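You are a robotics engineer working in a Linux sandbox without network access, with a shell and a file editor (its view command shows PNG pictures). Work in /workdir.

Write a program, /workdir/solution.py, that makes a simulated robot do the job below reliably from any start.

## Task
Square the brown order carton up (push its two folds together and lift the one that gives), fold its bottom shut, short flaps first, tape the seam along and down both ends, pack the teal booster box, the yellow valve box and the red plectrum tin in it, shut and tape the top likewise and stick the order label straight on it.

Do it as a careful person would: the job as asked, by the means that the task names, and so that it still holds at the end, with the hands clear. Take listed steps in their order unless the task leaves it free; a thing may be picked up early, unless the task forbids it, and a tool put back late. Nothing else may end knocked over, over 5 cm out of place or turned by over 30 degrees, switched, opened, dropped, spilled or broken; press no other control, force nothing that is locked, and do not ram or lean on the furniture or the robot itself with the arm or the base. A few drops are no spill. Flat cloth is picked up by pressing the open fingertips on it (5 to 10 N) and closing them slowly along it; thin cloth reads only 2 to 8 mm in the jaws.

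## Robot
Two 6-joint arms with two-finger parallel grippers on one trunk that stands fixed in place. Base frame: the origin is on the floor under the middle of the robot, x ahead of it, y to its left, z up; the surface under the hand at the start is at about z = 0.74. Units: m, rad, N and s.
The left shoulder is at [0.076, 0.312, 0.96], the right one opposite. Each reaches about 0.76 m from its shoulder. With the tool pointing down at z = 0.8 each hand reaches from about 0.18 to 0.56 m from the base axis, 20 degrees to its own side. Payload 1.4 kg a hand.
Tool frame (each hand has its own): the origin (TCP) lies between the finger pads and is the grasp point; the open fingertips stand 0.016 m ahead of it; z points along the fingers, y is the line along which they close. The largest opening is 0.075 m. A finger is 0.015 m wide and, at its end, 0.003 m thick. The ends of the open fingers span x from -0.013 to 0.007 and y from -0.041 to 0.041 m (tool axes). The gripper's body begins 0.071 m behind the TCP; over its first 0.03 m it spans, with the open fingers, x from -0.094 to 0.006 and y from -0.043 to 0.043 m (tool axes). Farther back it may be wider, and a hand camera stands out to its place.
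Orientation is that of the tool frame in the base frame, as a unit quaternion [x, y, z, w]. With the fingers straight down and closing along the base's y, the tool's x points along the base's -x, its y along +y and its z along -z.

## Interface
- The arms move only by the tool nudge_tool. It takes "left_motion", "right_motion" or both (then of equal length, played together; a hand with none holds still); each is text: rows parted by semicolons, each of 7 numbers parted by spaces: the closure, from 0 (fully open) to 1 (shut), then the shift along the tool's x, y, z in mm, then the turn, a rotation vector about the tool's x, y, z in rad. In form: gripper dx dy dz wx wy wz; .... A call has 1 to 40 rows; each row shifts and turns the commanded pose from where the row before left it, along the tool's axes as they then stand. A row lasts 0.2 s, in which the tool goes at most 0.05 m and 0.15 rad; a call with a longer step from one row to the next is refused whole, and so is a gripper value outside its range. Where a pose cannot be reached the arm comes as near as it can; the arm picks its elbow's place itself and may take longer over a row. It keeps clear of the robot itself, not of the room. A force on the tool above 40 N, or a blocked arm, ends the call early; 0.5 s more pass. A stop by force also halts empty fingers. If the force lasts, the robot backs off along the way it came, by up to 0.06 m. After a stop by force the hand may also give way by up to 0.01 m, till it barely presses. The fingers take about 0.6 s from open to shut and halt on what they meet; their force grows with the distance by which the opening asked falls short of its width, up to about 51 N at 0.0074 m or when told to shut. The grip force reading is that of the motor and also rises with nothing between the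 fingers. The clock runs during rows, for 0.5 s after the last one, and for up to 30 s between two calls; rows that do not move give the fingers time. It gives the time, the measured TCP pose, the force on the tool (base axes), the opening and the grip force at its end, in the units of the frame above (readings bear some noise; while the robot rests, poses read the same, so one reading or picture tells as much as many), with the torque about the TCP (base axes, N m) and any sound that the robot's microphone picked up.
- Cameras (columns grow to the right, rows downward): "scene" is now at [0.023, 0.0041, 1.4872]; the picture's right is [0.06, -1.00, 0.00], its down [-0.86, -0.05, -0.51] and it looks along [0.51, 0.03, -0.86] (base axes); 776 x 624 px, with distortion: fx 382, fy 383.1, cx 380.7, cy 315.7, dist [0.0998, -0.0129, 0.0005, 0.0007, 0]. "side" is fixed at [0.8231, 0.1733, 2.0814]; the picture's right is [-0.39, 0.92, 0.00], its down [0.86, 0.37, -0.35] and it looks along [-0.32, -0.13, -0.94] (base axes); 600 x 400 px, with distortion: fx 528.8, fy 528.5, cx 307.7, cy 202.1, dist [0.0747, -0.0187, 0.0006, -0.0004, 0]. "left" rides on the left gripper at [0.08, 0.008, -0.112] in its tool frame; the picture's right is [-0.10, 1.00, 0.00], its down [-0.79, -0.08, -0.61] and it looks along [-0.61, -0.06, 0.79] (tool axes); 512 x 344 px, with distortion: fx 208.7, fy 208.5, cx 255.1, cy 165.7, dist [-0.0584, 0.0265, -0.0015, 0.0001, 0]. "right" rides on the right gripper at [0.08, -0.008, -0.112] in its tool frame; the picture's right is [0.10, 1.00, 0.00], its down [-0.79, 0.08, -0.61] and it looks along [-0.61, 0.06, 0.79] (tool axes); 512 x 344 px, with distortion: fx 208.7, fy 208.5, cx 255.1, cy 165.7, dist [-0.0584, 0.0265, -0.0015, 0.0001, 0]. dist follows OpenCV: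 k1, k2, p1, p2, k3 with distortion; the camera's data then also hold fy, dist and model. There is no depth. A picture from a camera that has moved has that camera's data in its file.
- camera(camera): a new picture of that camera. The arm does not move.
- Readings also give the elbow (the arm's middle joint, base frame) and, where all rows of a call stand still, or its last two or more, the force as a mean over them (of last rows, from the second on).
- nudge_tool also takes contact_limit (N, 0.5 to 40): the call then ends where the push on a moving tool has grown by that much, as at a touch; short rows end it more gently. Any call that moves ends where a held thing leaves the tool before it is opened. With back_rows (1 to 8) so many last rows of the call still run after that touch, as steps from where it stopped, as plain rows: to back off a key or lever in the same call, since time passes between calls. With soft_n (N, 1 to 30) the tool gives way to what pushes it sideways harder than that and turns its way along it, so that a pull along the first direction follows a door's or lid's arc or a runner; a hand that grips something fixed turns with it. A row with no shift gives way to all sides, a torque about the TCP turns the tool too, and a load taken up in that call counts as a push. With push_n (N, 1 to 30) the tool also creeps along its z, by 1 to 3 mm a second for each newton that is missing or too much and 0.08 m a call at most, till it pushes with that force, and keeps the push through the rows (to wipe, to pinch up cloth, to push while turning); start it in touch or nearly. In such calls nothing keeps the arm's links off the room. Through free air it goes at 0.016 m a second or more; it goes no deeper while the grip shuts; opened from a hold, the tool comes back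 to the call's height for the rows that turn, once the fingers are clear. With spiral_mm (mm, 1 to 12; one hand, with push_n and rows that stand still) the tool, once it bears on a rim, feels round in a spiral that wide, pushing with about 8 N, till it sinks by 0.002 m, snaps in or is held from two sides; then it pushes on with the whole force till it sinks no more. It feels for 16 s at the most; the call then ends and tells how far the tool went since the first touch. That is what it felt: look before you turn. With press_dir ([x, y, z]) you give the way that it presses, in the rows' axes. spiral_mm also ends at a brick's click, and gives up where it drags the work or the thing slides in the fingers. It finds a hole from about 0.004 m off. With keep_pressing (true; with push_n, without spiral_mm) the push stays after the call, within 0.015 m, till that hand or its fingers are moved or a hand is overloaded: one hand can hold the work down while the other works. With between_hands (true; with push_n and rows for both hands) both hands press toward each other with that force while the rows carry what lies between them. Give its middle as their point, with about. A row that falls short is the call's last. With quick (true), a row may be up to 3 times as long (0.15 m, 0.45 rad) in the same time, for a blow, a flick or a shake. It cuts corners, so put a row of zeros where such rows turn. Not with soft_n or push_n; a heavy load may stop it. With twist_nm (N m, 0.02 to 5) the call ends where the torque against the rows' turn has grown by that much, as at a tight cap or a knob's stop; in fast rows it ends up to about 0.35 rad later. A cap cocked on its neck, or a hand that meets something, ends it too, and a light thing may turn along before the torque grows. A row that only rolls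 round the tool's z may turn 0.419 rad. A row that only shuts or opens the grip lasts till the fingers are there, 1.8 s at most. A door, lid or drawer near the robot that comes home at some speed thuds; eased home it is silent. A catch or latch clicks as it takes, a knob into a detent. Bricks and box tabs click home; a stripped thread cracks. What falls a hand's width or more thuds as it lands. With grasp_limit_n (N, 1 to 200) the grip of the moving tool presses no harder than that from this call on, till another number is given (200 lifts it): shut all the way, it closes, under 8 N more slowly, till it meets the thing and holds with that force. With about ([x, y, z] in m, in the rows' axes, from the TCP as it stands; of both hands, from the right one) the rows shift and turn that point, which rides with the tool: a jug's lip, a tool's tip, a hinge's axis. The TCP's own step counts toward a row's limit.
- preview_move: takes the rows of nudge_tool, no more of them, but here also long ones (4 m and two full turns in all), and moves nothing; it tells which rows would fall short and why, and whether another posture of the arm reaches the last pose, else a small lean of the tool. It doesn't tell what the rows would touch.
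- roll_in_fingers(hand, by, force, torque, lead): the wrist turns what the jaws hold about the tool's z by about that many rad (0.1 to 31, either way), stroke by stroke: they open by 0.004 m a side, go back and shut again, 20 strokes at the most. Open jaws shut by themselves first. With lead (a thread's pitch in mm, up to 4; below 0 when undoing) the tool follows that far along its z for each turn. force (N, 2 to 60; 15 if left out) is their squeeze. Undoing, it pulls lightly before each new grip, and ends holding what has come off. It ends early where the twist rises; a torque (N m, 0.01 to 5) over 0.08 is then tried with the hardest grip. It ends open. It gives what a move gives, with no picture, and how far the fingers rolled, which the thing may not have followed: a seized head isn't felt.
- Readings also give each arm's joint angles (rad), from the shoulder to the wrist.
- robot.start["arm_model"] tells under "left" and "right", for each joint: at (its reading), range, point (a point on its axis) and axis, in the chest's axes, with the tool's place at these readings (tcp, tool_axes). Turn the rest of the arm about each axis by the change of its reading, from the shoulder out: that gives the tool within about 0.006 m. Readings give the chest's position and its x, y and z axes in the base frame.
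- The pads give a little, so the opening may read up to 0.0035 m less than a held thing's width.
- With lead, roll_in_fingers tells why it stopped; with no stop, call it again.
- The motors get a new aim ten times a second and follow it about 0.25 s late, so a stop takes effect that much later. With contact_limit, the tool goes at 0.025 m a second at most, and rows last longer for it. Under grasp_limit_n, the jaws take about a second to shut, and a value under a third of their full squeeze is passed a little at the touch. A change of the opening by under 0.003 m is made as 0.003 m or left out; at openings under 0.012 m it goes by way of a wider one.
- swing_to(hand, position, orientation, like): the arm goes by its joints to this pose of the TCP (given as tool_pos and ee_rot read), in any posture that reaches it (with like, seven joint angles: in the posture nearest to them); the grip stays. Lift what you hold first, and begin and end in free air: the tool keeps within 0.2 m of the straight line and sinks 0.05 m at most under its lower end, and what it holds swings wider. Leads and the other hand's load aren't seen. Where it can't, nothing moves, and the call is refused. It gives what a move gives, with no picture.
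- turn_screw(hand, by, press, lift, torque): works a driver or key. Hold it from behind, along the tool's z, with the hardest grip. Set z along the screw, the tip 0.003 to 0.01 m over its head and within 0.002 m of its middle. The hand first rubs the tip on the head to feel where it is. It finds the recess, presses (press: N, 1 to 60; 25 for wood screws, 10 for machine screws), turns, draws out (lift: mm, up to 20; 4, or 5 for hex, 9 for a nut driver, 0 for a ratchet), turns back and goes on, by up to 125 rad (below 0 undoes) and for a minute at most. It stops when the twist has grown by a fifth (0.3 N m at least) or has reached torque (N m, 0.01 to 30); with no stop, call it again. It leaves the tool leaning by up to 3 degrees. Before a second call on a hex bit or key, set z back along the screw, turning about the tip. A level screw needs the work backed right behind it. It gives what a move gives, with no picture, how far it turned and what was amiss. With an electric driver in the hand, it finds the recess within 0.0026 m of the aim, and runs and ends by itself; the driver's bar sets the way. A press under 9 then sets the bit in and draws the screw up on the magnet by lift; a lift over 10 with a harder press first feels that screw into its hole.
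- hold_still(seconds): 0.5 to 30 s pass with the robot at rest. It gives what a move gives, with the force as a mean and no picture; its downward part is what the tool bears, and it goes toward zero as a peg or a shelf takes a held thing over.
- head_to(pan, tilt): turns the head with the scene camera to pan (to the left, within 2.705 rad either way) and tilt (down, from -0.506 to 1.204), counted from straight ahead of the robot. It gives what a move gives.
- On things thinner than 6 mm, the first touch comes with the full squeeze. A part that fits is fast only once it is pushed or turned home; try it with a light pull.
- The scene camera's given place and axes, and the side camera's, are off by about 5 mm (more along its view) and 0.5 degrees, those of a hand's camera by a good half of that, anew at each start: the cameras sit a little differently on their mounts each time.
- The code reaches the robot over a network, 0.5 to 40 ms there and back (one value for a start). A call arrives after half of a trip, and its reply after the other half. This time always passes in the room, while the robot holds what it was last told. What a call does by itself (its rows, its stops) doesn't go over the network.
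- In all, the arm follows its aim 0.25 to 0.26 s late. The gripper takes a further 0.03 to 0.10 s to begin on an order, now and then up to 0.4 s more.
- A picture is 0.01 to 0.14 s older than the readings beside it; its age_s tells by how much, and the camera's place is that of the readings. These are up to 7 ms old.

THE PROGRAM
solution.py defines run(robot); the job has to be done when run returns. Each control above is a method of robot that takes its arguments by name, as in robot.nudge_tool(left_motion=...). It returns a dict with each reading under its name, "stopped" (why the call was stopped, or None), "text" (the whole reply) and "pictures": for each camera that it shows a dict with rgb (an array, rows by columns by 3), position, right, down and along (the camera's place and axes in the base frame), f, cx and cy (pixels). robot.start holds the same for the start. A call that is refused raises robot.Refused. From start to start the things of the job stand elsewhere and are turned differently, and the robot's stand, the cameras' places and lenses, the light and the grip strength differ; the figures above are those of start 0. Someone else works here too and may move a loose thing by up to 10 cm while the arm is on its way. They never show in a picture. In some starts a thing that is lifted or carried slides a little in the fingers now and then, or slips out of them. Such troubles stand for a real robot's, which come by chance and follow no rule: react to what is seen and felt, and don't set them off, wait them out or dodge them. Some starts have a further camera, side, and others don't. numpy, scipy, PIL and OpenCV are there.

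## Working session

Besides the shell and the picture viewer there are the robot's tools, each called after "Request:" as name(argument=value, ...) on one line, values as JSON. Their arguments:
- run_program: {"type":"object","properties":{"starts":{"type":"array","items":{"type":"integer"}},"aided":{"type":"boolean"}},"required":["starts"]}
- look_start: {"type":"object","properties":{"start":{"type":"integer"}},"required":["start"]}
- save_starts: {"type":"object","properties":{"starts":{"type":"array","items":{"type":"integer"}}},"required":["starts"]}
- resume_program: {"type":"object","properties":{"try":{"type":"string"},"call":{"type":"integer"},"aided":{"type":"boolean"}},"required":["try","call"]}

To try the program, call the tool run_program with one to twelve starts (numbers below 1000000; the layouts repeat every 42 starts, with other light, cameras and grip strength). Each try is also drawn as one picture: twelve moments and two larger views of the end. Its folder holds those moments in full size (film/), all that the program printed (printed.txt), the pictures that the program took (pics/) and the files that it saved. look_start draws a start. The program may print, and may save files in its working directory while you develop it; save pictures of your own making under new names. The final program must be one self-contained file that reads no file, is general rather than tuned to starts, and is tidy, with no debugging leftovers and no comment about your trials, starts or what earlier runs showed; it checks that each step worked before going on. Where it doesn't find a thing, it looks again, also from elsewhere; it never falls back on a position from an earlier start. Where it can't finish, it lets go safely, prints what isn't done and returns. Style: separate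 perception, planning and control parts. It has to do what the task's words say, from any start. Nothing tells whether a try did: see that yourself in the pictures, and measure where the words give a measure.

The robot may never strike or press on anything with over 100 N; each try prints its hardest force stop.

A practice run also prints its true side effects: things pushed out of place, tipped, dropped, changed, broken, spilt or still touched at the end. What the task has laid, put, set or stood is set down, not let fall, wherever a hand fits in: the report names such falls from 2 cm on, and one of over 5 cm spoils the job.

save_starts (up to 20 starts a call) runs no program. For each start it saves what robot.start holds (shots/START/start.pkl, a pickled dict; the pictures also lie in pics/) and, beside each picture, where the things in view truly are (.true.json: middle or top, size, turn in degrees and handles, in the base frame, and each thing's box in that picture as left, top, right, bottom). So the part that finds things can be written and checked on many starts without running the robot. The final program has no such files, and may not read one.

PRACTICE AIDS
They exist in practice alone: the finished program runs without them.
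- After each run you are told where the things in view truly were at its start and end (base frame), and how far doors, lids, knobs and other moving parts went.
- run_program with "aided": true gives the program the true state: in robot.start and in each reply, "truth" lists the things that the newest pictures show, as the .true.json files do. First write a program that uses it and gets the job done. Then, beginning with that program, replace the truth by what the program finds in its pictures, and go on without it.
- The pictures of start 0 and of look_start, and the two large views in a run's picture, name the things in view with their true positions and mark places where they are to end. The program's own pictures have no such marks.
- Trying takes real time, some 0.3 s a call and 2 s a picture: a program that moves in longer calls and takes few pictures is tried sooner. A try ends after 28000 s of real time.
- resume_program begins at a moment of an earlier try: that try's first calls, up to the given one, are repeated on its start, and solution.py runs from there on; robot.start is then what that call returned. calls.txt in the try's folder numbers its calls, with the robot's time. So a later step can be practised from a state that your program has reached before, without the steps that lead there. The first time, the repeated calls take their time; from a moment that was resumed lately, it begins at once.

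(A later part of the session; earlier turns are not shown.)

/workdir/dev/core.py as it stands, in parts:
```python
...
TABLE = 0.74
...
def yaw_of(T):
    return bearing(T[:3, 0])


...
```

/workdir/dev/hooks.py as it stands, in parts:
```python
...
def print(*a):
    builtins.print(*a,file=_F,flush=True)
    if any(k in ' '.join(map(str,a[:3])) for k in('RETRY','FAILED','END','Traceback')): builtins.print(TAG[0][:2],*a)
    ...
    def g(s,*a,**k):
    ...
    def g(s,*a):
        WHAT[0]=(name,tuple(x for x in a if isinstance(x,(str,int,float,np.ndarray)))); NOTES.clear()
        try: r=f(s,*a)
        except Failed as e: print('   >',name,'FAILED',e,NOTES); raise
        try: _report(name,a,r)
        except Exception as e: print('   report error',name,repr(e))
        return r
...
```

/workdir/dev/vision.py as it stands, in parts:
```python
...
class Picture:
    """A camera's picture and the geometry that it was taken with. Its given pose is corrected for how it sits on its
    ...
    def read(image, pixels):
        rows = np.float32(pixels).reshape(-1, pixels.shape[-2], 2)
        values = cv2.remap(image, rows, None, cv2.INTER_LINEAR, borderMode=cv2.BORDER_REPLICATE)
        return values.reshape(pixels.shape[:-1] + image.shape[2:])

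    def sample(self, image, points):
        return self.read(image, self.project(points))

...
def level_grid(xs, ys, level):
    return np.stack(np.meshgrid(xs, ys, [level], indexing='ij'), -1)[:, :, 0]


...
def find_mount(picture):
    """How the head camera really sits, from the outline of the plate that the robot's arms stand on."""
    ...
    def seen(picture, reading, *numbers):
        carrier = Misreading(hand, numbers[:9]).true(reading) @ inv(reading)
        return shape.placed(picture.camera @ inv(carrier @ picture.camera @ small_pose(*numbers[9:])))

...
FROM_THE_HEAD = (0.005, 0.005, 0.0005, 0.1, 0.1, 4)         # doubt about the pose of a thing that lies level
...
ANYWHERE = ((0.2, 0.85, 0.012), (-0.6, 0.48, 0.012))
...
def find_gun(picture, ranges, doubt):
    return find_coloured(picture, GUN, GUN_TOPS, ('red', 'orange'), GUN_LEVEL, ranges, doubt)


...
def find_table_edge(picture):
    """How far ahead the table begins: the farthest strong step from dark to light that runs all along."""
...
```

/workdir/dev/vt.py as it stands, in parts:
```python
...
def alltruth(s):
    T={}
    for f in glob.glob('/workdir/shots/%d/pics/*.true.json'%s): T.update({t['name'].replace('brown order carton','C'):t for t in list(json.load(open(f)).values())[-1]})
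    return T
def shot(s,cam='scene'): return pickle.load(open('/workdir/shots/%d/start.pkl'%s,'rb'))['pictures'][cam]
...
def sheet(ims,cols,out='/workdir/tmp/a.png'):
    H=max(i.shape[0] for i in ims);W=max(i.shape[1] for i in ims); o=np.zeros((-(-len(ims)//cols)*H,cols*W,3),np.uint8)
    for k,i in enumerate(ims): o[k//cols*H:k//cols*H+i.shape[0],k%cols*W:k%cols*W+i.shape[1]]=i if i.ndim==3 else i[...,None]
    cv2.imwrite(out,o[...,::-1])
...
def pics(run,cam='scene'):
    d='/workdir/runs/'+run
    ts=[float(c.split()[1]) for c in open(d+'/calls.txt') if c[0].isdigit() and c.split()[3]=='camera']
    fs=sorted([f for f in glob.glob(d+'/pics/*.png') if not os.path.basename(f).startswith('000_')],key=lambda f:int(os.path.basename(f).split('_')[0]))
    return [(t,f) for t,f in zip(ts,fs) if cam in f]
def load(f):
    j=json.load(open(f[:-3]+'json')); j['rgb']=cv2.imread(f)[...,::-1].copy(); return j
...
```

```bash
cd /workdir; cat dev/hooks.py dev/vt.py dev/at.py dev/q.py; sed -n 1,460p dev/vision.py | grep -n "^def \|^class \|    def "
```

```text
import pickle, time, traceback
np.set_printoptions(precision=3, suppress=True, linewidth=200)
import builtins
_F=open('detail.txt','w')
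def print(*a):
    builtins.print(*a,file=_F,flush=True)
    if any(k in ' '.join(map(str,a[:3])) for k in('RETRY','FAILED','END','Traceback')): builtins.print(TAG[0][:2],*a)
LOG=[]; TAG=['']; JOB=[None]
def _logged(f):
    def g(s,*a,**k):
        if f.__name__=='_play':
            for h,p in a[0].items():
                m=min(p,key=lambda g:solve(h,g.T)[1]); q,v=solve(h,m.T)
                if v<0: print('  ! reach',h,round(v,3),q,'t',s.state['t'])
        try: return f(s,*a,**k)
        finally:
            extra=s.state['stopped'] or s.state['text'].split('t: ')[0]
            if extra: print('  !',s.state['t'],extra[:200])
            LOG.append(dict(t=s.state['t'],step=TAG[0],goal={h:(g.T,g.wrench) for h,g in s.goal.items()},aim=dict(s.aim),state={k:v for k,v in s.state.items() if k not in('pictures','truth')}))
    return g
Arms._play=_logged(Arms._play); Arms.wait=_logged(Arms.wait)
_sw=Arms._swing_by_robot
def _sw2(s,h,T): print('  ! swing_to',h,s.state['t'],apart(s.pose(h),T)); _sw(s,h,T)
Arms._swing_by_robot=_sw2
def truth(rep):
    T={t['name'].replace('brown order carton','C'):t for t in rep.get('truth',[])}
    KNOWN.update({k:v['now'] for k,v in T.items() if 'now' in v})
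    return T
KNOWN={}; NOTES=[]; SEEN=[{}]; WHAT=[('',())]
def note(*a): NOTES.extend(round(float(v),3) if np.ndim(v)==0 else v for v in a)
def _shot(s,cam):
    r=s.robot.camera(camera=cam); SEEN[0]=truth(r)
    LOG.append(dict(t=s.arms.state['t'],tag=TAG[0],what=WHAT[0][0],args=WHAT[0][1],cam=cam,mount=s.mounts[cam],misread={h:(m.angles,m.shift) for h,m in s.arms.misreading.items()},truth=SEEN[0],known=dict(KNOWN),shot=dict(r['pictures'][cam],rgb=cv2.imencode('.png',np.asarray(r['pictures'][cam]['rgb'],np.uint8))[1]),state={k:v for k,v in s.arms.state.items() if k not in('pictures','text','truth')}))
    return r['pictures'][cam]
Eyes._shot=_shot
def mm(v): return (np.array(v)*1000).round().astype(int)
def _report(name,a,r):
    T=SEEN[0]; c=T.get('C'); g=T.get('red tape gun'); out=[]
    if name=='tube':
        out=[mm(r[0][:2,3]),round(yaw_of(r[0])),'a',round(r[1])]
        if c: out+=['err',mm(r[0][:2,3]-c['centre'][:2]),round(yaw_of(r[0])-c['yaw'],1),KNOWN.get('C left wall')]
    elif name=='carton':
        out=[mm(r[0][:2,3]),round(yaw_of(r[0])),*[int(v) for d in r[1].values() for v in d.values()]]
        if c: p=at(inv(r[0]),c['centre']); out+=['err',mm([p[0],abs(p[1])-.0768]),round(wrap(yaw_of(r[0])-c['yaw'],180),1),c['tilt'],flapstr(T)]
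    elif name in('gun','gun_at_hand'):
        out=[mm(r[:3,3]),round(yaw_of(r))]
        if g: out+=['err',mm(r[:3,3]-g['handles'][0][:3]),round(wrap(yaw_of(r)-g['yaw']))]
    elif name=='held_gun':
        out=[mm(at(r,ROLLER)-at(a[0],ROLLER))]
        if g: out+=['err',mm(at(r,ROLLER)-at(true_gun(g,r),ROLLER))]
    elif name in('item','item_at_hand','label','label_at_hand'):
        t=T.get(a[0] if name[0]=='i' else 'order label'); out=[mm(r[:3,3]),round(yaw_of(r))]
        if t: out+=['err',mm(r[:3,3]-t['centre']),round(wrap(yaw_of(r)-t['yaw']-90*(name[0]=='l'),180))]
    elif name=='overturning_carton': out=[mm(r[0][:2,3]),round(yaw_of(r[0])),r[1],JOB[0].eyes.last.support]
    elif name=='label_on': out=[mm(r[:2,3]),round(yaw_of(r),1)]
    elif name=='room': out=[r.edge,r.fence]
    elif name=='misreading': out=[a[0]]
    elif name=='carton_has_moved' and not r and not(NOTES[0]>.012): return
    else: out=[r]
    if name in('tube','carton'): out+=['sup',round(JOB[0].eyes.last.support,2)]
    line=' '.join(map(str,out+NOTES))
    if line[:14]!=SEEN[-1].get(name): print('   >',name,JOB[0].arms.state['t'],line)
    SEEN[-1][name]=line[:14]
SEEN.append({})
def _watched(name):
    f=getattr(Eyes,name)
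    def g(s,*a):
        WHAT[0]=(name,tuple(x for x in a if isinstance(x,(str,int,float,np.ndarray)))); NOTES.clear()
        try: r=f(s,*a)
        except Failed as e: print('   >',name,'FAILED',e,NOTES); raise
        try: _report(name,a,r)
        except Exception as e: print('   report error',name,repr(e))
        return r
    setattr(Eyes,name,g)
for _n in [n for n in vars(Eyes) if n[0]!='_' and n not in('look','TILT','sight')]: _watched(_n)
def say(*a): print('  ',*[round(float(v),4) if isinstance(v,float) else v for v in a])
def flapstr(T): return ' '.join('%s%s=%.0f'%(k.split()[1][0],k.split()[2][0],v['now']) for k,v in sorted(T.items()) if k.startswith('C ') and 'now' in v and abs(v['now'])>2.5 and k not in('C back wall','C right wall'))
def peek(tag,cam='scene'):
    A=JOB[0].arms; T={}
    if any(p in TAG[0] for p in PEEK): T=truth(A.robot.camera(camera=cam))
    c=T.get('C',{})
    print('  ',tag,A.state['t'],*([c.get('centre'),c.get('yaw'),c.get('tilt'),flapstr(T)] if T else []),'miss',*[(A.miss(h)*1000).round().astype(int) for h in HANDS],'F',*[A.force(h).round().astype(int) for h in HANDS]); return T
def true_gun(g,G):
    h=np.array(g['handles'][0][:3]); d=np.array(g['centre'])-h
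    z=G[:3,2]-unit(d)*(G[:3,2]@unit(d)); R=axes(z,x=d)@turn(Z,-np.degrees(np.arctan2(.017,.094)))
    return pose(h,R)
class Previewing:
    def __init__(s,r): s.r=r
    def __getattr__(s,k): return getattr(s.r,k)
    def preview_move(s,**k):
        r=s.r.preview_move(**k); t=r['text']
        if 'short' in t: print('  PV',JOB[0].arms.state['t'],re.sub(r'row (\d+)(, \d+)*',r'row \1',t)[:130].replace('\n',' | '))
        return r
def gpeek(tag,lane):
    A=JOB[0].arms; F=np.array([lane.travel,lane.across,Z]); G=A.pose('right')@inv(lane.grip); T={}
    if any(p in TAG[0] for p in PEEK): T=truth(A.robot.camera(camera='scene'))
    g=T.get('red tape gun'); c=T.get('C',{}); lam=lambda G:round(np.degrees(np.arctan2(-G[:3,0]@lane.travel,-G[2,0]))); more=[]
    if g:
        Gt=true_gun(g,G); more=['true',(F@(at(Gt,ROLLER)-lane.top)*1000).round().astype(int),lam(Gt)]
    if c: more+=[(F@(np.array(c['centre'])-lane.top)*1000).round().astype(int)[:2],c['yaw']]
    print('  ',tag,A.state['t'],(F@(at(G,ROLLER)-lane.top-lane.ahead*lane.travel-lane.higher*Z)*1000).round().astype(int),lam(G),'F',(F@A.force('right',at(inv(lane.grip),ROLLER))).round(1),'L',(F@A.force('left')).round().astype(int),*more,*re.findall('heard: (.*)',A.state['text']))
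def fpeek(tag,plan):
    A=JOB[0].arms; T={}; I=inv(shifted(plan.C,plan.level*Z))
    if any(p in TAG[0] for p in PEEK):
        T=truth(A.robot.camera(camera='scene'))
    c=T.get('C',{})
    print('  ',tag,A.state['t'],*([(at(I,c['centre'])*1000).round(),c.get('yaw'),c.get('tilt'),flapstr(T)] if T else []),*[x for h in HANDS for x in (h[0].upper(),(at(I,A.tip(h))*1000).round().astype(int),(I[:3,:3]@A.miss(h)*1000).round().astype(int),(I[:3,:3]@A.force(h)).round().astype(int))])
def flpeek(tag,plan):
    A=JOB[0].arms; T={}; I=inv(plan.C)
    if any(p in TAG[0] for p in PEEK): T=truth(A.robot.camera(camera='scene'))
    c=T.get('C'); o=[]
    if c:
        p=at(I,c['centre'])-at(I,A.tip('right')); o=['ang',round(np.degrees(np.arctan2(-p[0],p[2]))%360),'r',round(1000*np.hypot(p[0],p[2])),c['yaw'],c['tilt']]
    print('  ',mm(tag[:2]),A.state['t'],*o,*[x for h in HANDS for x in (h[0].upper(),mm(I[:3,:3]@A.miss(h)),(I[:3,:3]@A.force(h)).round().astype(int))])
def ipeek(cam='left'):
    J=JOB[0]; T=truth(J.arms.robot.camera(camera=cam))
    for k,t in T.items():
        if k.endswith(('box','tin','order label')):
            p=at(inv(J.carton),t['centre'])
            if abs(p[1])<.12: print('     ',k,(p*1000).round(),round(wrap(t['yaw']-yaw_of(J.carton),180)),t['tilt'],t['foot_top_z'])
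def freeze(o):
    if isinstance(o,Goal): return ('#Goal',o.T,o.wrench)
    if isinstance(o,dict): return {k:freeze(v) for k,v in o.items()}
    if isinstance(o,Misreading): return ('#Mis',o.__dict__)
    if isinstance(o,Room): return ('#Room',o.edge,o.clutter.astype(np.float16),o.fence)
    return o
def thaw(o):
    if isinstance(o,dict): return {k:thaw(v) for k,v in o.items()}
    if isinstance(o,tuple) and len(o) and isinstance(o[0],str) and o[0]=='#Goal': return Goal(o[1],o[2][:3],ZERO,o[2][3:])
    if isinstance(o,tuple) and len(o) and isinstance(o[0],str) and o[0]=='#Room': return Room(o[1],o[2].astype(float),o[3])
    if isinstance(o,tuple) and len(o) and isinstance(o[0],str) and o[0]=='#Mis': m=Misreading('left'); m.__dict__.update(o[1]); return m
    return o
SKIP=('robot','state','arms','eyes','last')
def snapshot(job): return pickle.dumps([freeze({k:v for k,v in o.__dict__.items() if k not in SKIP}) for o in (job,job.arms,job.eyes)])
def run(robot):
    job=Job(Previewing(robot)); JOB[0]=job; first=0
    if RESUME:
        _,first,snap=min(RESUME,key=lambda r:abs(r[0]-robot.start['t']))
        for o,d in zip((job,job.arms,job.eyes),pickle.loads(snap)): o.__dict__.update(thaw(d))
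    if REPLAN: job.spot=plan_work_spot(job.crowded_room()); print('spot',job.spot[:2,3],yaw_of(job.spot))
    t0=time.time()
    try:
        for i,(name,step) in list(enumerate(job.steps()))[first:LAST+1]:
            if 'experiment' in globals() and i==LAST: TAG[0]='exp'; experiment(job); return
            TAG[0]='%d:%s'%(i,name); print(TAG[0],job.arms.state['t'],'real %.0f'%(time.time()-t0))
            LOG.append(dict(t=job.arms.state['t'],index=i,snap=snapshot(job)))
            job.attempt(step)
        LOG.append(dict(t=job.arms.state['t'],index=i+1,snap=snapshot(job)))
        print('END',job.arms.state['t'],'real %.0f'%(time.time()-t0))
    except Failed as e: print('FAILED',TAG[0],e)
    except Exception: print(traceback.format_exc()[-900:])
    finally: pickle.dump(LOG,open('log.pkl','wb'))
import sys,json,glob,pickle,time
exec(''.join(open('/workdir/dev/'+f+'.py').read() for f in ('core','things','vision')))
np.set_printoptions(precision=3,suppress=True,linewidth=200)
def alltruth(s):
    T={}
    for f in glob.glob('/workdir/shots/%d/pics/*.true.json'%s): T.update({t['name'].replace('brown order carton','C'):t for t in list(json.load(open(f)).values())[-1]})
    return T
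def shot(s,cam='scene'): return pickle.load(open('/workdir/shots/%d/start.pkl'%s,'rb'))['pictures'][cam]
def looks(pattern):
    for f in sorted(glob.glob('/workdir/runs/%s/log.pkl'%pattern)):
        for l in pickle.load(open(f,'rb')):
            if 'shot' in l:
                if np.ndim(l['shot']['rgb'])<3: l['shot']['rgb']=cv2.imdecode(l['shot']['rgb'],1)
                l['run']=f.split('/')[-2]; yield l
def sheet(ims,cols,out='/workdir/tmp/a.png'):
    H=max(i.shape[0] for i in ims);W=max(i.shape[1] for i in ims); o=np.zeros((-(-len(ims)//cols)*H,cols*W,3),np.uint8)
    for k,i in enumerate(ims): o[k//cols*H:k//cols*H+i.shape[0],k%cols*W:k%cols*W+i.shape[1]]=i if i.ndim==3 else i[...,None]
    cv2.imwrite(out,o[...,::-1])
def draw(P,shapes,box=None,scale=2.0,text='',size=(200,200)):
    px=[P.project(along_lines(s,*P.spots(s))) for s in shapes]
    if box is None:
        c=(px[0].min(0)+px[0].max(0))/2; c=np.clip(c,np.array(size)/2,np.array(P.rgb.shape[1::-1])-np.array(size)/2); box=(int(c[0]-size[0]/2),int(c[1]-size[1]/2),int(c[0]-size[0]/2)+size[0],int(c[1]-size[1]/2)+size[1])
    im=cv2.resize(P.rgb[box[1]:box[3],box[0]:box[2]].astype(np.uint8),None,fx=scale,fy=scale,interpolation=cv2.INTER_CUBIC)
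    for p,col in zip(px,((0,255,0),(255,0,255),(0,200,255))):
        for u,v in (p-box[:2]+.5)*scale-.5: cv2.circle(im,(int(round(u)),int(round(v))),1,col,-1) if scale>2.5 else im.__setitem__((slice(max(0,int(round(v))),max(0,int(round(v))+2)),slice(max(0,int(round(u))),max(0,int(round(u))+2))),col)
    cv2.putText(im,text,(4,14),0,.45,(255,255,0),1); return im
from PIL import Image
def runpic(p):
    f=glob.glob('/workdir/runs/'+p)[0]; d=json.load(open(f.replace('.png','.json'))); d['rgb']=np.array(Image.open(f).convert('RGB')); return d
def toolof(sh,hand):
    C=Picture(sh).camera; s=1 if hand=='left' else -1
    M=pose([.08,.008*s,-.112],np.column_stack([[-.10*s,1,0],[-.79,-.08*s,-.61],[-.61,-.06*s,.79]])); M[:3,:3]=Rotation.from_matrix(M[:3,:3]).as_matrix()
    return C@inv(M)
NOTES=[]
def note(*a): NOTES.append(a)
import os
def pics(run,cam='scene'):
    d='/workdir/runs/'+run
    ts=[float(c.split()[1]) for c in open(d+'/calls.txt') if c[0].isdigit() and c.split()[3]=='camera']
    fs=sorted([f for f in glob.glob(d+'/pics/*.png') if not os.path.basename(f).startswith('000_')],key=lambda f:int(os.path.basename(f).split('_')[0]))
    return [(t,f) for t,f in zip(ts,fs) if cam in f]
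def load(f):
    j=json.load(open(f[:-3]+'json')); j['rgb']=cv2.imread(f)[...,::-1].copy(); return j
def picture_at(run,t):
    P=pics(run); return Picture(load([f for tt,f in P if tt>=t][0]),find_mount(Picture(load(P[0][1]))))
"""at.py RUN t0 t1 [cam] [x0 y0 x1 y1] : montage of the pictures taken between two robot times"""
import sys,glob,json,os
from PIL import Image,ImageDraw
run,t0,t1=sys.argv[1],float(sys.argv[2]),float(sys.argv[3]); cam=sys.argv[4] if len(sys.argv)>4 else 'scene'
box=tuple(map(int,sys.argv[5:9])) if len(sys.argv)>8 else (200,130,600,430) if cam=='scene' else None
d='/workdir/runs/'+run
ts=[float(c.split()[1]) for c in open(d+'/calls.txt') if c[0].isdigit() and c.split()[3]=='camera']
fs=sorted([f for f in glob.glob(d+'/pics/*.png') if not os.path.basename(f).startswith('000_')],key=lambda f:int(os.path.basename(f).split('_')[0]))
ts=ts[len(ts)-len(fs):]
sel=[(t,f) for t,f in zip(ts,fs) if t0<=t<=t1 and cam in f][:12]
ims=[]
for t,f in sel:
    im=Image.open(f).convert('RGB'); im=im.crop(box) if box else im; ImageDraw.Draw(im).text((3,3),'%.1f'%t,fill=(255,0,255)); ims.append(im)
w,h=ims[0].size; n=min(len(ims),max(1,1600//w)); W=Image.new('RGB',(w*n,h*((len(ims)+n-1)//n)))
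for i,im in enumerate(ims): W.paste(im,(w*(i%n),h*(i//n)))
W.save('/workdir/tmp/a.png'); print(len(ims),len(ts),len(fs))
"""q.py RUN t0 t1 hand : joints read and aimed at"""
import sys
exec(open('/workdir/dev/vt.py').read())
run,t0,t1,h=sys.argv[1],float(sys.argv[2]),float(sys.argv[3]),sys.argv[4]
for l in pickle.load(open('/workdir/runs/%s/log.pkl'%run,'rb')):
    if 'goal' in l and t0<=l['t']<=t1:
        s=l['state']; R=pose(s[h+'_tool_pos'],Rotation.from_quat(s[h+'_ee_rot']).as_matrix())
        print(l['t'],R[:3,3],solve(h,R)[0].round(2),'aim-read',(solve(h,l['aim'][h])[0]-solve(h,R)[0]).round(2),'goal-read',(solve(h,l['goal'][h][0])[0]-solve(h,R)[0]).round(2),np.array(s[h+'_wrist_force']).round())
6:class Shape:
9:    def __init__(self, lines=(), faces=()):
12:    def __add__(self, other):
15:    def placed(self, T):
20:    def hides(self, points, eye):
29:    def surface(self, spacing):
30:        def parts(side):
37:def loop(points):
41:def panel(corner, u, v):
45:def block(size):
52:def ring(middle, radius, count=24):
56:def drum(middle, radius, height):
62:class Picture:
66:    def __init__(self, shot, mount=np.eye(4), cover=(), carrier=np.eye(4)):
78:    def _channels(self, blur):
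84:    def near_edge(self):
88:    def project(self, points):
99:    def read(image, pixels):
104:    def sample(self, image, points):
107:    def spots(self, shape):
116:    def edges_across(self, shape, index, part, offsets, likeness=None):
124:        def across(image, shift):
136:    def judge(self, shape):
147:    def pulls(self, shapes, offsets, likeness):
155:    def fit(self, shape_of, start, spread, windows=(3, 2, 1.2, 0.8), likeness=None):
158:    def share(self, likeness, points):
164:    def search(self, patches, level, xs, ys, yaws):
178:    def adjust(self, shape, T, spread, likeness=None, windows=(4, 2.5, 1.5, 1, 0.7)):
182:    def colour(self, *names):
197:def fit_edges(views, start, spread, windows):
215:def small_pose(x, y, z, *spin):
219:def along_lines(shape, index, part):
224:def level_grid(xs, ys, level):
228:def above(values, limit, softness):
239:def hand_cover(tool, width):
246:def find_mount(picture):
248:    def plate(*error):
260:def find_misreading(hand, sights, shape):
263:    def seen(picture, reading, *numbers):
267:    def outline_fits(numbers):
280:def arm_cover(hand, tool, width):
286:def tube_shape(angle, upper=(0, 0, 0, 0), lower=True):
308:def lying_tube(angle):
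317:def standing_carton(level, flaps, angle=90):
324:def card_likeness(picture):
338:def fit_carton(picture, shape_of, T, angle, doubt):
346:def best_sighting(sightings):
350:def search_carton(picture, likeness, shape, yaws):
357:def find_tube(picture, yaws):
364:def find_carton(picture, level, yaws, stages=STAGES):
368:    def fit(flaps, T):
384:def find_carton_on_end(picture, yaws):
391:def along_the_seam(level):
395:def taped_part(picture, C, places, contrast):
415:def around(T, distance=0.03, angle=15):
420:def find_coloured(picture, shape, tops, outline, level, ranges, doubt):
430:def find_gun(picture, ranges, doubt):
434:def find_label(picture, ranges, doubt):
438:def find_item(picture, name, ranges, doubt):
443:def find_table_edge(picture):
452:def find_clutter(picture, edge):
```

```bash
cd /workdir; sed -n 60,135p dev/vision.py; sed -n 180,262p dev/vision.py; sed -n 400,460p dev/vision.py; ls shots | tr '\n' ' '
```

```text
class Picture:
    """A camera's picture and the geometry that it was taken with. Its given pose is corrected for how it sits on its
    mount, and for where its carrier really is. It is blind behind each set of points in cover."""

    def __init__(self, shot, mount=np.eye(4), cover=(), carrier=np.eye(4)):
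        self.rgb = np.asarray(shot['rgb'], np.float32)
        self.camera = carrier @ pose(shot['position'], np.column_stack([shot['right'], shot['down'], shot['along']])) @ mount
        self.focal = np.array([shot['f'], shot.get('fy', shot['f'])])
        self.centre = np.array([shot['cx'], shot['cy']])
        self.dist = np.array(shot.get('dist', np.zeros(5)), float)
        self.sharp, self.soft = self._channels(0.6) * np.float32([1, 2.5, 1.5]), self._channels(1.2)
        self.free = np.ones(self.rgb.shape[:2], np.float32)
        for points in cover:
            cv2.fillConvexPoly(self.free, cv2.convexHull(np.int32(self.project(points))), 0)
        self.free = cv2.erode(self.free, np.ones((7, 7)), borderValue=0)

    def _channels(self, blur):
        """Lightness, red over green, and green over blue, all as logarithms: shadows change only the first."""
        red, green, blue = np.log(cv2.GaussianBlur(self.rgb, (0, 0), blur) + 8).transpose(2, 0, 1)
        return np.dstack([(red + green + blue) / 3, red - green, green - blue])

    def near_edge(self):
        step = 2 * np.linalg.norm(np.dstack(np.gradient(self.sharp, axis=(0, 1))), axis=2)
        return cv2.GaussianBlur(cv2.dilate(np.float32(above(step, 0.11, 0.05)), np.ones((5, 5))), (0, 0), 2)

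    def project(self, points):
        local = at(inv(self.camera), points)
        depth = np.maximum(local[..., 2], 1e-3)
        x, y = np.clip(local[..., 0] / depth, -2, 2), np.clip(local[..., 1] / depth, -2, 2)
        k1, k2, p1, p2, k3 = self.dist
        r2 = x * x + y * y
        gain = 1 + r2 * (k1 + r2 * (k2 + r2 * k3))
        bent = np.stack([x * gain + 2 * p1 * x * y + p2 * (r2 + 2 * x * x), y * gain + p1 * (r2 + 2 * y * y) + 2 * p2 * x * y], -1)
        return bent * self.focal + self.centre

    @staticmethod
    def read(image, pixels):
        rows = np.float32(pixels).reshape(-1, pixels.shape[-2], 2)
        values = cv2.remap(image, rows, None, cv2.INTER_LINEAR, borderMode=cv2.BORDER_REPLICATE)
        return values.reshape(pixels.shape[:-1] + image.shape[2:])

    def sample(self, image, points):
        return self.read(image, self.project(points))

    def spots(self, shape):
        """Places every few pixels along the visible edges: the number of each one's edge, and how far along that it is."""
        ends = self.project(shape.lines)
        counts = np.clip(np.round(np.linalg.norm(ends[:, 1] - ends[:, 0], axis=1) / 4), 1, 150).astype(int)
        index, part = np.repeat(np.arange(len(counts)), counts), np.concatenate([(np.arange(n) + 0.5) / n for n in counts])
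        points = along_lines(shape, index, part)
        seen = (self.sample(self.free, points) > 0.5) & ~shape.hides(points, self.camera[:3, 3])
        return index[seen], part[seen]

    def edges_across(self, shape, index, part, offsets, likeness=None):
        """For each such place its pixel and normal, and how clear an edge the picture has at each offset from it.
        With a likeness, only edges count at which that changes too."""
        pixels = self.project(along_lines(shape, index, part))
        along = self.project(along_lines(shape, index, part + 0.01)) - pixels
        along /= np.linalg.norm(along, axis=1, keepdims=True) + 1e-9
        normal = along[:, ::-1] * (1, -1)

        def across(image, shift):
            strip = pixels[:, None] + (offsets[:, None] + shift) * normal[:, None]
            return sum(self.read(image, strip + k * along[:, None]) for k in (-2.5, -1.25, 0, 1.25, 2.5)) / 5

        before, after = across(self.sharp, -1), across(self.sharp, 1)
        step = np.linalg.norm(after - before, axis=2)
        plain = step * (np.exp(before[..., 0]) + np.exp(after[..., 0]))
        peak = (plain > np.roll(plain, 1, axis=1)) & (plain >= np.roll(plain, -1, axis=1))
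        peak[:, [0, -1]] = False
        border = 1 if likeness is None else abs(across(likeness, 2) - across(likeness, -2)) / 2
        return pixels, normal, peak * border * step ** 2 / (step ** 2 + 0.07 ** 2)

        return T @ small_pose(*self.fit(lambda *error: shape.placed(T @ small_pose(*error)), np.zeros(6), spread, windows, likeness))

    def colour(self, *names):
        """From -1 to 1, how much each pixel looks like one of these. Print is smoothed over."""
        light, red, yellow = self.soft.transpose(2, 0, 1)
        light = light - np.percentile(light, 70)
        limits = {'red': [(red, 0.48, 0.12), (red - 1.5 * yellow, 0.05, 0.12)], 'teal': [(-red, 0.2, 0.12)],
                  'yellow': [(yellow - 2 * red, 0.3, 0.15), (yellow, 0.75, 0.15)],
                  'orange': [(red, 0.36, 0.06), (yellow, 0.58, 0.08), (2.5 * red - yellow, 0.0, 0.1)],
                  'white': [(light, -0.3, 0.15), (-yellow, -0.27, 0.06)], 'dark': [(-light, 0.45, 0.15), (-yellow, -0.22, 0.06)]}
        likeness = np.float32(np.max([np.min([above(*limit) for limit in limits[name]], axis=0) for name in names], axis=0))
        return cv2.morphologyEx(likeness, cv2.MORPH_CLOSE, cv2.getStructuringElement(cv2.MORPH_ELLIPSE, (7, 7)))


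FINE = 0.25                                                  # pixels between samples across an edge


def fit_edges(views, start, spread, windows):
    """The numbers, about so far from the given ones, for which each view's shape has its edges on its picture's."""
    start, spread = np.array(start, float), np.array(spread, float)
    change, nudges = np.zeros(len(start)), np.eye(len(start) + 1, len(start), -1) * 0.01
    for window in windows:
        offsets, more = np.arange(-3.5 * window, 3.5 * window, FINE), np.zeros(len(start))
        moves, clear = map(np.vstack, zip(*(picture.pulls([shape_of(*start + (change + d) * spread) for d in nudges], offsets, likeness)
                                            for picture, shape_of, likeness in views)))
        slope = moves / 0.01
        for _ in range(12):
            pull = clear * np.exp(-0.5 * ((offsets - (slope @ more)[:, None]) / window) ** 2)
            weight = 1 / (pull.sum(1) + 0.15) / (2 * window) ** 2
            more = np.linalg.solve((slope.T * weight * pull.sum(1)) @ slope + np.eye(len(start)),
                                   slope.T @ (weight * (pull @ offsets)) - change)
        change += more
    return start + change * spread


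def small_pose(x, y, z, *spin):
    return pose([x, y, z], Rotation.from_rotvec(np.radians(spin)).as_matrix())


def along_lines(shape, index, part):
    lines = shape.lines[index]
    return lines[:, 0] + part[:, None] * (lines[:, 1] - lines[:, 0])


def level_grid(xs, ys, level):
    return np.stack(np.meshgrid(xs, ys, [level], indexing='ij'), -1)[:, :, 0]


def above(values, limit, softness):
    """From -1 well below the limit to 1 well above it."""
    return np.clip((values - limit) / softness, -1, 1)


# ======================================================================================
# Perception: the shapes and colours of the things
# ======================================================================================
PLATE = panel(np.array([-0.079, -0.432, 0.86]), 0.241 * X, 0.864 * Y)


def hand_cover(tool, width):
    """The fingers and the body of a gripper."""
    finger = np.vstack([corners((-0.013, -0.001, 0.012), (0.007, 0.003, 0.017)), corners((-0.03, -0.001, -0.03), (0.007, 0.012, -0.03)),
                        corners((-0.08, -0.001, -0.07), (0.007, 0.024, -0.055))]) + width / 2 * Y
    return [at(tool, part) for part in (finger, finger * (1, -1, 1), corners((-0.094, -0.05, -0.14), (0.008, 0.05, -0.066)))]


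def find_mount(picture):
    """How the head camera really sits, from the outline of the plate that the robot's arms stand on."""
    def plate(*error):
        return PLATE.placed(picture.camera @ inv(small_pose(*error)) @ inv(picture.camera))

    middle = level_grid(np.arange(0.02, 0.13, 0.01), np.arange(-0.15, 0.15, 0.01), 0.86).reshape(-1, 3)
    grey = np.median(picture.sample(picture.soft, middle), axis=0)[1:]
    slope = np.linalg.norm(np.dstack(np.gradient(picture.soft, axis=(0, 1))), axis=2)
    _, regions = cv2.connectedComponents(np.uint8((slope < 0.04) & (np.linalg.norm(picture.soft[..., 1:] - grey, axis=2) < 0.17)))
    own = np.median(picture.sample(np.float32(regions), middle))
    likeness = 2 * cv2.morphologyEx(cv2.dilate(np.float32(regions == own), np.ones((3, 3))), cv2.MORPH_CLOSE, np.ones((5, 5))) - 1
    return small_pose(*picture.fit(plate, np.zeros(6), (0.005, 0.005, 0.01, 0.5, 0.5, 0.5), (8, 5, 3, 2, 1.2, 0.8, 0.6), likeness))


def find_misreading(hand, sights, shape):
    """How an arm's readings are off and how its camera sits, from its pictures of a shape whose place is known.
    A sight is a picture and the tool's reading. Also tells how well the pictures agree then."""


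TAPE_ROLL = drum(ROLL, ROLL_RADIUS, 0.048) + Shape(loop(ring(ROLL + 0.025 * Z, 0.0375)))
GUN = block((0.122, 0.021, 0.032)).placed(pose(0.003 * X)) + TAPE_ROLL + drum(ROLLER, ROLLER_RADIUS, 0.048)
GUN_TOPS = (('red', level_grid(np.arange(-0.05, 0.06, 0.01), (-0.006, 0.006), 0.016).reshape(-1, 3)),
            ('red', np.vstack([ring(ROLL + 0.025 * Z, radius, 12) for radius in (0.012, 0.03)])), ('orange', ring(ROLL + 0.024 * Z, 0.046)))
LABEL_SHAPE = panel(-LABEL / 2, LABEL * X, LABEL * Y)
LABEL_TOPS = (('white', LABEL_SHAPE.surface(0.01)),
              ('dark', np.array([[x, y, -0.002] for x in np.arange(-0.02, 0.07, 0.01) for y in (-0.045, 0.045)]
                                + [[0.066, y, -0.002] for y in np.arange(-0.04, 0.041, 0.01)])))
FROM_THE_HEAD = (0.005, 0.005, 0.0005, 0.1, 0.1, 4)         # doubt about the pose of a thing that lies level
FROM_THE_HAND = (0.006, 0.006, 0.006, 2.5, 2.5, 4)
ANYWHERE = ((0.2, 0.85, 0.012), (-0.6, 0.48, 0.012))


def around(T, distance=0.03, angle=15):
    """Search ranges round a pose."""
    return *[(v - distance, v + distance + 0.001, distance / 6) for v in T[:2, 3]], (yaw_of(T) - angle, yaw_of(T) + angle + 1, angle / 3)


def find_coloured(picture, shape, tops, outline, level, ranges, doubt):
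    """The pose of a thing, first by the colours of its top, then by its outline."""
    patches = [(picture.colour(name), points) for name, points in tops]
    T = picture.adjust(shape, picture.search(patches, level, *ranges), doubt, picture.colour(*outline))
    match = np.mean([picture.share(likeness, at(T, points)) for likeness, points in patches])
    note(match)
    check(match > 0.4, 'the thing is not there')
    return flat_pose(*T[:2, 3], yaw_of(T), T[2, 3])


def find_gun(picture, ranges, doubt):
    return find_coloured(picture, GUN, GUN_TOPS, ('red', 'orange'), GUN_LEVEL, ranges, doubt)


def find_label(picture, ranges, doubt):
    return find_coloured(picture, LABEL_SHAPE, LABEL_TOPS, ('white',), LABEL_LEVEL, ranges, doubt)


def find_item(picture, name, ranges, doubt):
    colour, shape = name.split()[0], block(ITEMS[name])
    return find_coloured(picture, shape, [(colour, shape.surface(0.014))], (colour, 'white'), TRAY_LEVEL + ITEMS[name][2] / 2, ranges, doubt)


def find_table_edge(picture):
    """How far ahead the table begins: the farthest strong step from dark to light that runs all along."""
    xs = np.arange(0.14, 0.42, 0.002)
    light = np.log(picture.sample(picture.rgb, level_grid(xs, np.arange(-0.45, 0.25, 0.004), TABLE))[..., 0] + 10)
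    steps = np.median(light[6:] - light[:-6], axis=1)
    strong = np.flatnonzero(steps > 0.5 * steps.max())
    return xs[3 + strong[-1]] - 0.004


def find_clutter(picture, edge):
    """Points round whatever stands on the table and is less brown than it."""
    xs, ys = np.arange(edge + 0.015, 0.75, 0.004), np.arange(-0.33, 0.40, 0.004)
    colours = cv2.blur(picture.sample(picture.rgb, level_grid(xs, ys, TABLE)), (3, 3))
    blueness = (colours[..., 2] + 3) / (colours[..., 0] + 3)
    other = (blueness > 1.45 * np.percentile(blueness, 30)).astype(np.uint8)
    other = cv2.morphologyEx(other, cv2.MORPH_OPEN, np.ones((3, 3), np.uint8))
    rows, columns = np.nonzero(other - cv2.erode(other, np.ones((3, 3), np.uint8)))
    return np.column_stack([xs[rows], ys[columns]])
0 1 10 11 12 13 14 15 16 17 18 19 2 20 21 22 23 24 25 26 27 28 29 3 30 31 32 33 34 35 36 37 38 39 4 40 41 42 43 5 6 7 8 9 
```

```bash
cd /workdir; cat > tmp/t1.py <<'E'
exec(open('/workdir/dev/vt.py').read())
ims=[]
for s in (8,31,41,1,2,3):
    P=pics('083_start%d'%s); im=load(P[0][1])['rgb']; ims.append(im[100:480,250:776])
sheet(ims,3)
E
python3 tmp/t1.py
```

```text
(no output)
```

View /workdir/tmp/a.png

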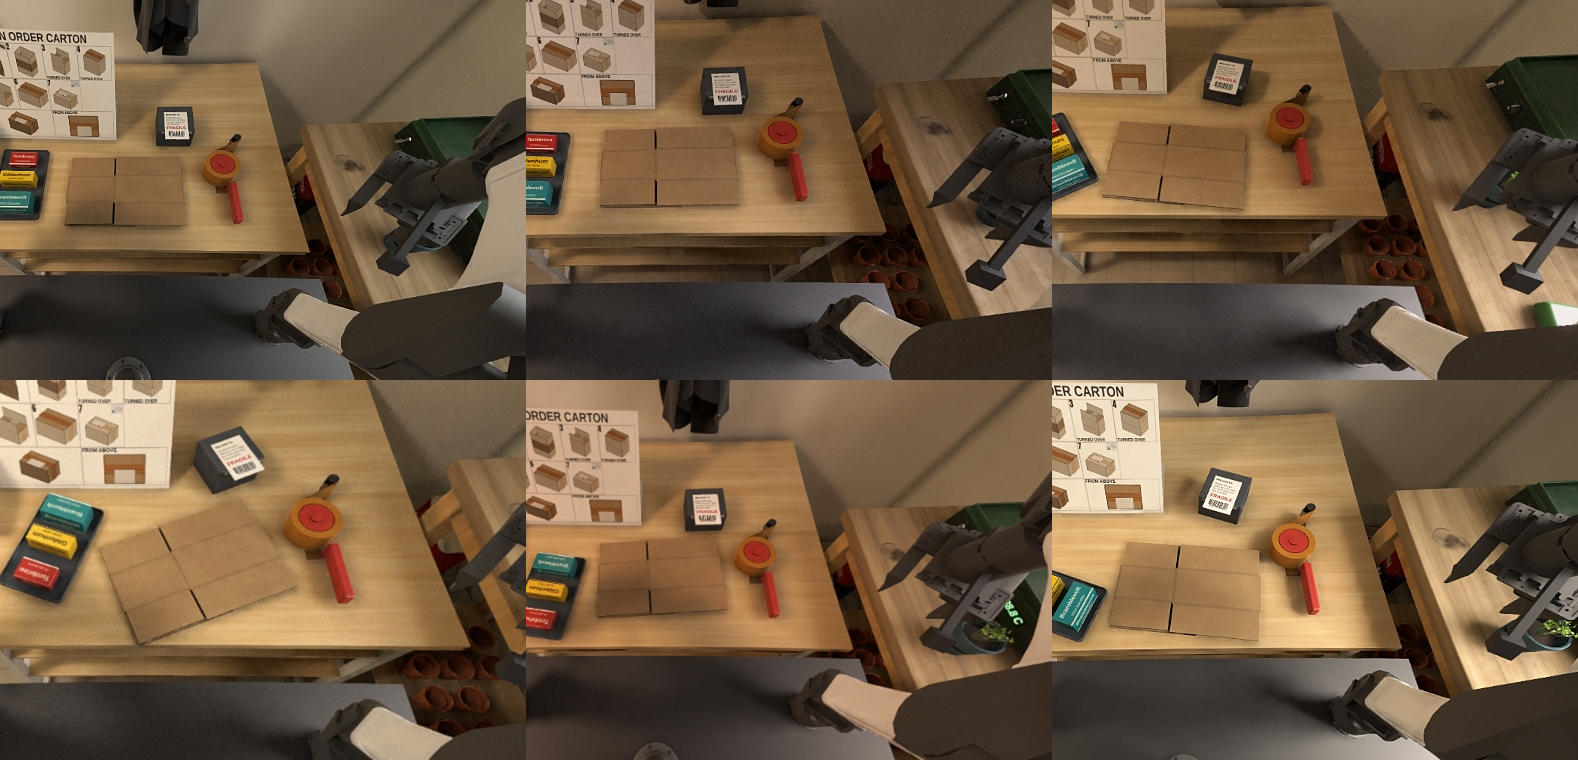

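```bash
cd /workdir; cat > tmp/t2.py <<'E'
exec(open('/workdir/dev/vt.py').read())
def find_right_edge(picture, edge, start):
    ys = np.arange(start, start-0.35, -0.002)
    light = np.log(picture.sample(picture.rgb, level_grid(np.arange(edge+0.02, edge+0.3, 0.004), ys, TABLE))[..., 0] + 10)
    steps = np.median(light[:, :-6] - light[:, 6:], axis=0)
    return ys[3+np.flatnonzero(steps > 0.5 * steps.max())[0]]-0.004, steps.max()
ims=[]
for s in range(42):
    T=alltruth(s); P=Picture(shot(s)); 
    try: m=find_mount(P); P=Picture(shot(s),m)
    except Exception as e: pass
    e=find_table_edge(P); g=T['red tape gun']; h=g['handles'][0]
    r,k=find_right_edge(P,e,h[1]-0.04)
    cr=[t for n,t in T.items() if 'cress' in n]
    print(s,'edge %.3f right %.3f (%.2f)'%(e,r,k),'handle',np.round(h[:2],3),g['yaw'],'d %.3f'%(h[1]-r), [ (round(t['centre'][1]-r,3),t['foot_top_z']) for t in cr][:1])
E
python3 tmp/t2.py
```

```text
Traceback (most recent call last):
  File "/workdir/tmp/t2.py", line 12, in <module>
    e=find_table_edge(P); g=T['red tape gun']; h=g['handles'][0]
                            ~^^^^^^^^^^^^^^^^
KeyError: 'red tape gun'
```

```bash
cd /workdir; sed -i "s/g=T\['red tape gun'\]; h=g\['handles'\]\[0\]/g=T.get('red tape gun',dict(handles=[[0,-.3]],yaw=None)); h=g['handles'][0]/" tmp/t2.py; python3 tmp/t2.py
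```

```text
0 edge 0.214 right -0.350 (0.06) handle [ 0.  -0.3] None d 0.050 []
1 edge 0.264 right -0.394 (0.13) handle [ 0.  -0.3] None d 0.094 []
2 edge 0.214 right -0.415 (0.08) handle [ 0.352 -0.317] 0.0 d 0.098 []
3 edge 0.216 right -0.443 (0.19) handle [ 0.352 -0.317] 0.0 d 0.126 []
4 edge 0.266 right -0.430 (0.09) handle [ 0.  -0.3] None d 0.130 []
5 edge 0.264 right -0.416 (0.04) handle [ 0.  -0.3] None d 0.116 []
6 edge 0.214 right -0.700 (0.27) handle [ 0.362 -0.396] -1.0 d 0.304 []
7 edge 0.214 right -0.350 (0.05) handle [ 0.  -0.3] None d 0.050 []
8 edge 0.264 right -0.657 (0.06) handle [ 0.402 -0.317] 0.0 d 0.340 []
9 edge 0.264 right -0.558 (0.90) handle [ 0.406 -0.354] 1.0 d 0.204 [(np.float64(-0.112), [0.86, 0.966])]
10 edge 0.314 right -0.590 (0.04) handle [ 0.464 -0.496] -1.0 d 0.094 []
11 edge 0.188 right -0.376 (0.09) handle [ 0.  -0.3] None d 0.076 []
12 edge 0.264 right -0.350 (0.06) handle [ 0.  -0.3] None d 0.050 []
13 edge 0.312 right -0.350 (0.03) handle [ 0.  -0.3] None d 0.050 []
14 edge 0.310 right -0.400 (0.06) handle [ 0.  -0.3] None d 0.100 []
15 edge 0.264 right -0.558 (0.88) handle [ 0.41  -0.334] 0.0 d 0.224 [(np.float64(-0.112), [0.86, 0.966])]
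16 edge 0.312 right -0.394 (0.02) handle [ 0.  -0.3] None d 0.094 []
17 edge 0.190 right -0.402 (0.29) handle [ 0.  -0.3] None d 0.102 []
18 edge 0.264 right -0.485 (0.05) handle [ 0.413 -0.381] -4.0 d 0.104 []
19 edge 0.214 right -0.358 (0.09) handle [ 0.  -0.3] None d 0.058 []
20 edge 0.216 right -0.352 (0.09) handle [ 0.  -0.3] None d 0.052 []
21 edge 0.214 right -0.509 (1.09) handle [ 0.352 -0.317] 0.0 d 0.192 [(np.float64(-0.111), [0.86, 0.966])]
22 edge 0.192 right -0.384 (0.04) handle [ 0.  -0.3] None d 0.084 []
23 edge 0.264 right -0.606 (0.96) handle [ 0.407 -0.394] -2.0 d 0.212 [(np.float64(-0.114), [0.86, 0.966])]
24 edge 0.264 right -0.610 (0.16) handle [ 0.  -0.3] None d 0.310 []
25 edge 0.214 right -0.402 (0.05) handle [ 0.  -0.3] None d 0.102 []
26 edge 0.214 right -0.557 (1.08) handle [ 0.352 -0.367] 0.0 d 0.190 [(np.float64(-0.113), [0.86, 0.966])]
27 edge 0.264 right -0.374 (0.12) handle [ 0.  -0.3] None d 0.074 []
28 edge 0.214 right -0.402 (0.16) handle [ 0.  -0.3] None d 0.102 []
29 edge 0.214 right -0.558 (0.85) handle [ 0.  -0.3] None d 0.258 []
30 edge 0.314 right -0.350 (0.02) handle [ 0.  -0.3] None d 0.050 []
31 edge 0.314 right -0.350 (0.07) handle [ 0.  -0.3] None d 0.050 []
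32 edge 0.262 right -0.428 (0.20) handle [ 0.402 -0.326] 0.0 d 0.102 []
33 edge 0.264 right -0.608 (0.86) handle [ 0.403 -0.388] 0.0 d 0.220 [(np.float64(-0.112), [0.86, 0.966])]
34 edge 0.264 right -0.558 (0.79) handle [ 0.  -0.3] None d 0.258 []
35 edge 0.264 right -0.570 (0.23) handle [ 0.  -0.3] None d 0.270 []
36 edge 0.264 right -0.350 (0.07) handle [ 0.  -0.3] None d 0.050 []
37 edge 0.264 right -0.558 (1.04) handle [ 0.409 -0.34 ] -2.0 d 0.218 []
38 edge 0.264 right -0.412 (0.08) handle [ 0.  -0.3] None d 0.112 []
39 edge 0.216 right -0.350 (0.09) handle [ 0.  -0.3] None d 0.050 []
40 edge 0.264 right -0.350 (0.11) handle [ 0.  -0.3] None d 0.050 []
41 edge 0.358 right -0.350 (0.01) handle [ 0.  -0.3] None d 0.050 []
```

```bash
cd /workdir; cat > tmp/t2.py <<'E'
exec(open('/workdir/dev/vt.py').read())
def find_right_edge(picture, edge, start):
    ys = np.arange(start, start-0.3, -0.002)
    light = np.log(picture.sample(picture.rgb, level_grid(np.arange(edge+0.02, edge+0.2, 0.004), ys, TABLE))[..., 0] + 10)
    steps = np.median(light[:, :-6] - light[:, 6:], axis=0)
    return ys[3+np.flatnonzero(steps > 0.5 * steps.max())[0]]-0.004, steps.max()
ims=[]; seen=set()
for d in sorted(glob.glob('/workdir/runs/0[78]*'))[::-1]:
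    run=d.split('/')[-1]; s=int(run.split('start')[1])
    if s%42 in seen: continue
    try: Ps=pics(run); t,f=Ps[0]
    except Exception: continue
    if t>12: continue
    seen.add(s%42)
    sh=load(f); P=Picture(sh); P=Picture(sh,find_mount(P))
    e=find_table_edge(P); G=find_gun(P,(*ANYWHERE,(-180,180,10)),FROM_THE_HEAD)
    r,k=find_right_edge(P,e,G[1,3]-0.07)
    print(run,'edge %.3f right %.3f (%.2f)'%(e,r,k),'gun',G[:2,3],round(yaw_of(G)),'d %.3f'%(G[1,3]-r))
    if len(ims)<6:
        a=P.sample(P.rgb,level_grid(np.arange(.7,.1,-.002),np.arange(r+.15,r-.2,-.002),.86)).astype(np.uint8).copy(); a[::4,75]=(255,0,0); ims.append(a)
sheet(ims,6)
E
python3 tmp/t2.py
```

```text
083_start8 edge 0.264 right -0.507 (1.47) gun [ 0.401 -0.315] 0 d 0.192
083_start7 edge 0.216 right -0.608 (1.33) gun [ 0.368 -0.382] -2 d 0.226
083_start5 edge 0.264 right -0.557 (1.18) gun [ 0.415 -0.339] -2 d 0.218
083_start41 edge 0.364 right -0.508 (1.84) gun [ 0.502 -0.316] 0 d 0.192
083_start31 edge 0.314 right -0.557 (1.11) gun [ 0.452 -0.365] 0 d 0.192
083_start3 edge 0.216 right -0.509 (1.41) gun [ 0.353 -0.315] 0 d 0.194
083_start28 edge 0.214 right -0.556 (1.05) gun [ 0.351 -0.364] 0 d 0.192
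083_start20 edge 0.214 right -0.607 (1.31) gun [ 0.352 -0.415] 0 d 0.192
083_start2 edge 0.214 right -0.507 (1.39) gun [ 0.353 -0.315] 0 d 0.192
083_start17 edge 0.192 right -0.557 (1.10) gun [ 0.303 -0.363] -1 d 0.194
083_start10 edge 0.314 right -0.704 (0.97) gun [ 0.462 -0.492] -1 d 0.212
083_start1 edge 0.264 right -0.657 (1.10) gun [ 0.407 -0.435] 0 d 0.222
082_start4 edge 0.264 right -0.706 (0.97) gun [ 0.407 -0.51 ] 2 d 0.196
082_start11 edge 0.192 right -0.608 (1.24) gun [ 0.305 -0.416] 0 d 0.192
082_start0 edge 0.214 right -0.608 (1.17) gun [ 0.364 -0.402] 0 d 0.206
079_start21 edge 0.214 right -0.509 (1.47) gun [ 0.423 -0.417] 50 d 0.092
075_start33 edge 0.264 right -0.606 (1.13) gun [ 0.403 -0.386] -1 d 0.220
```

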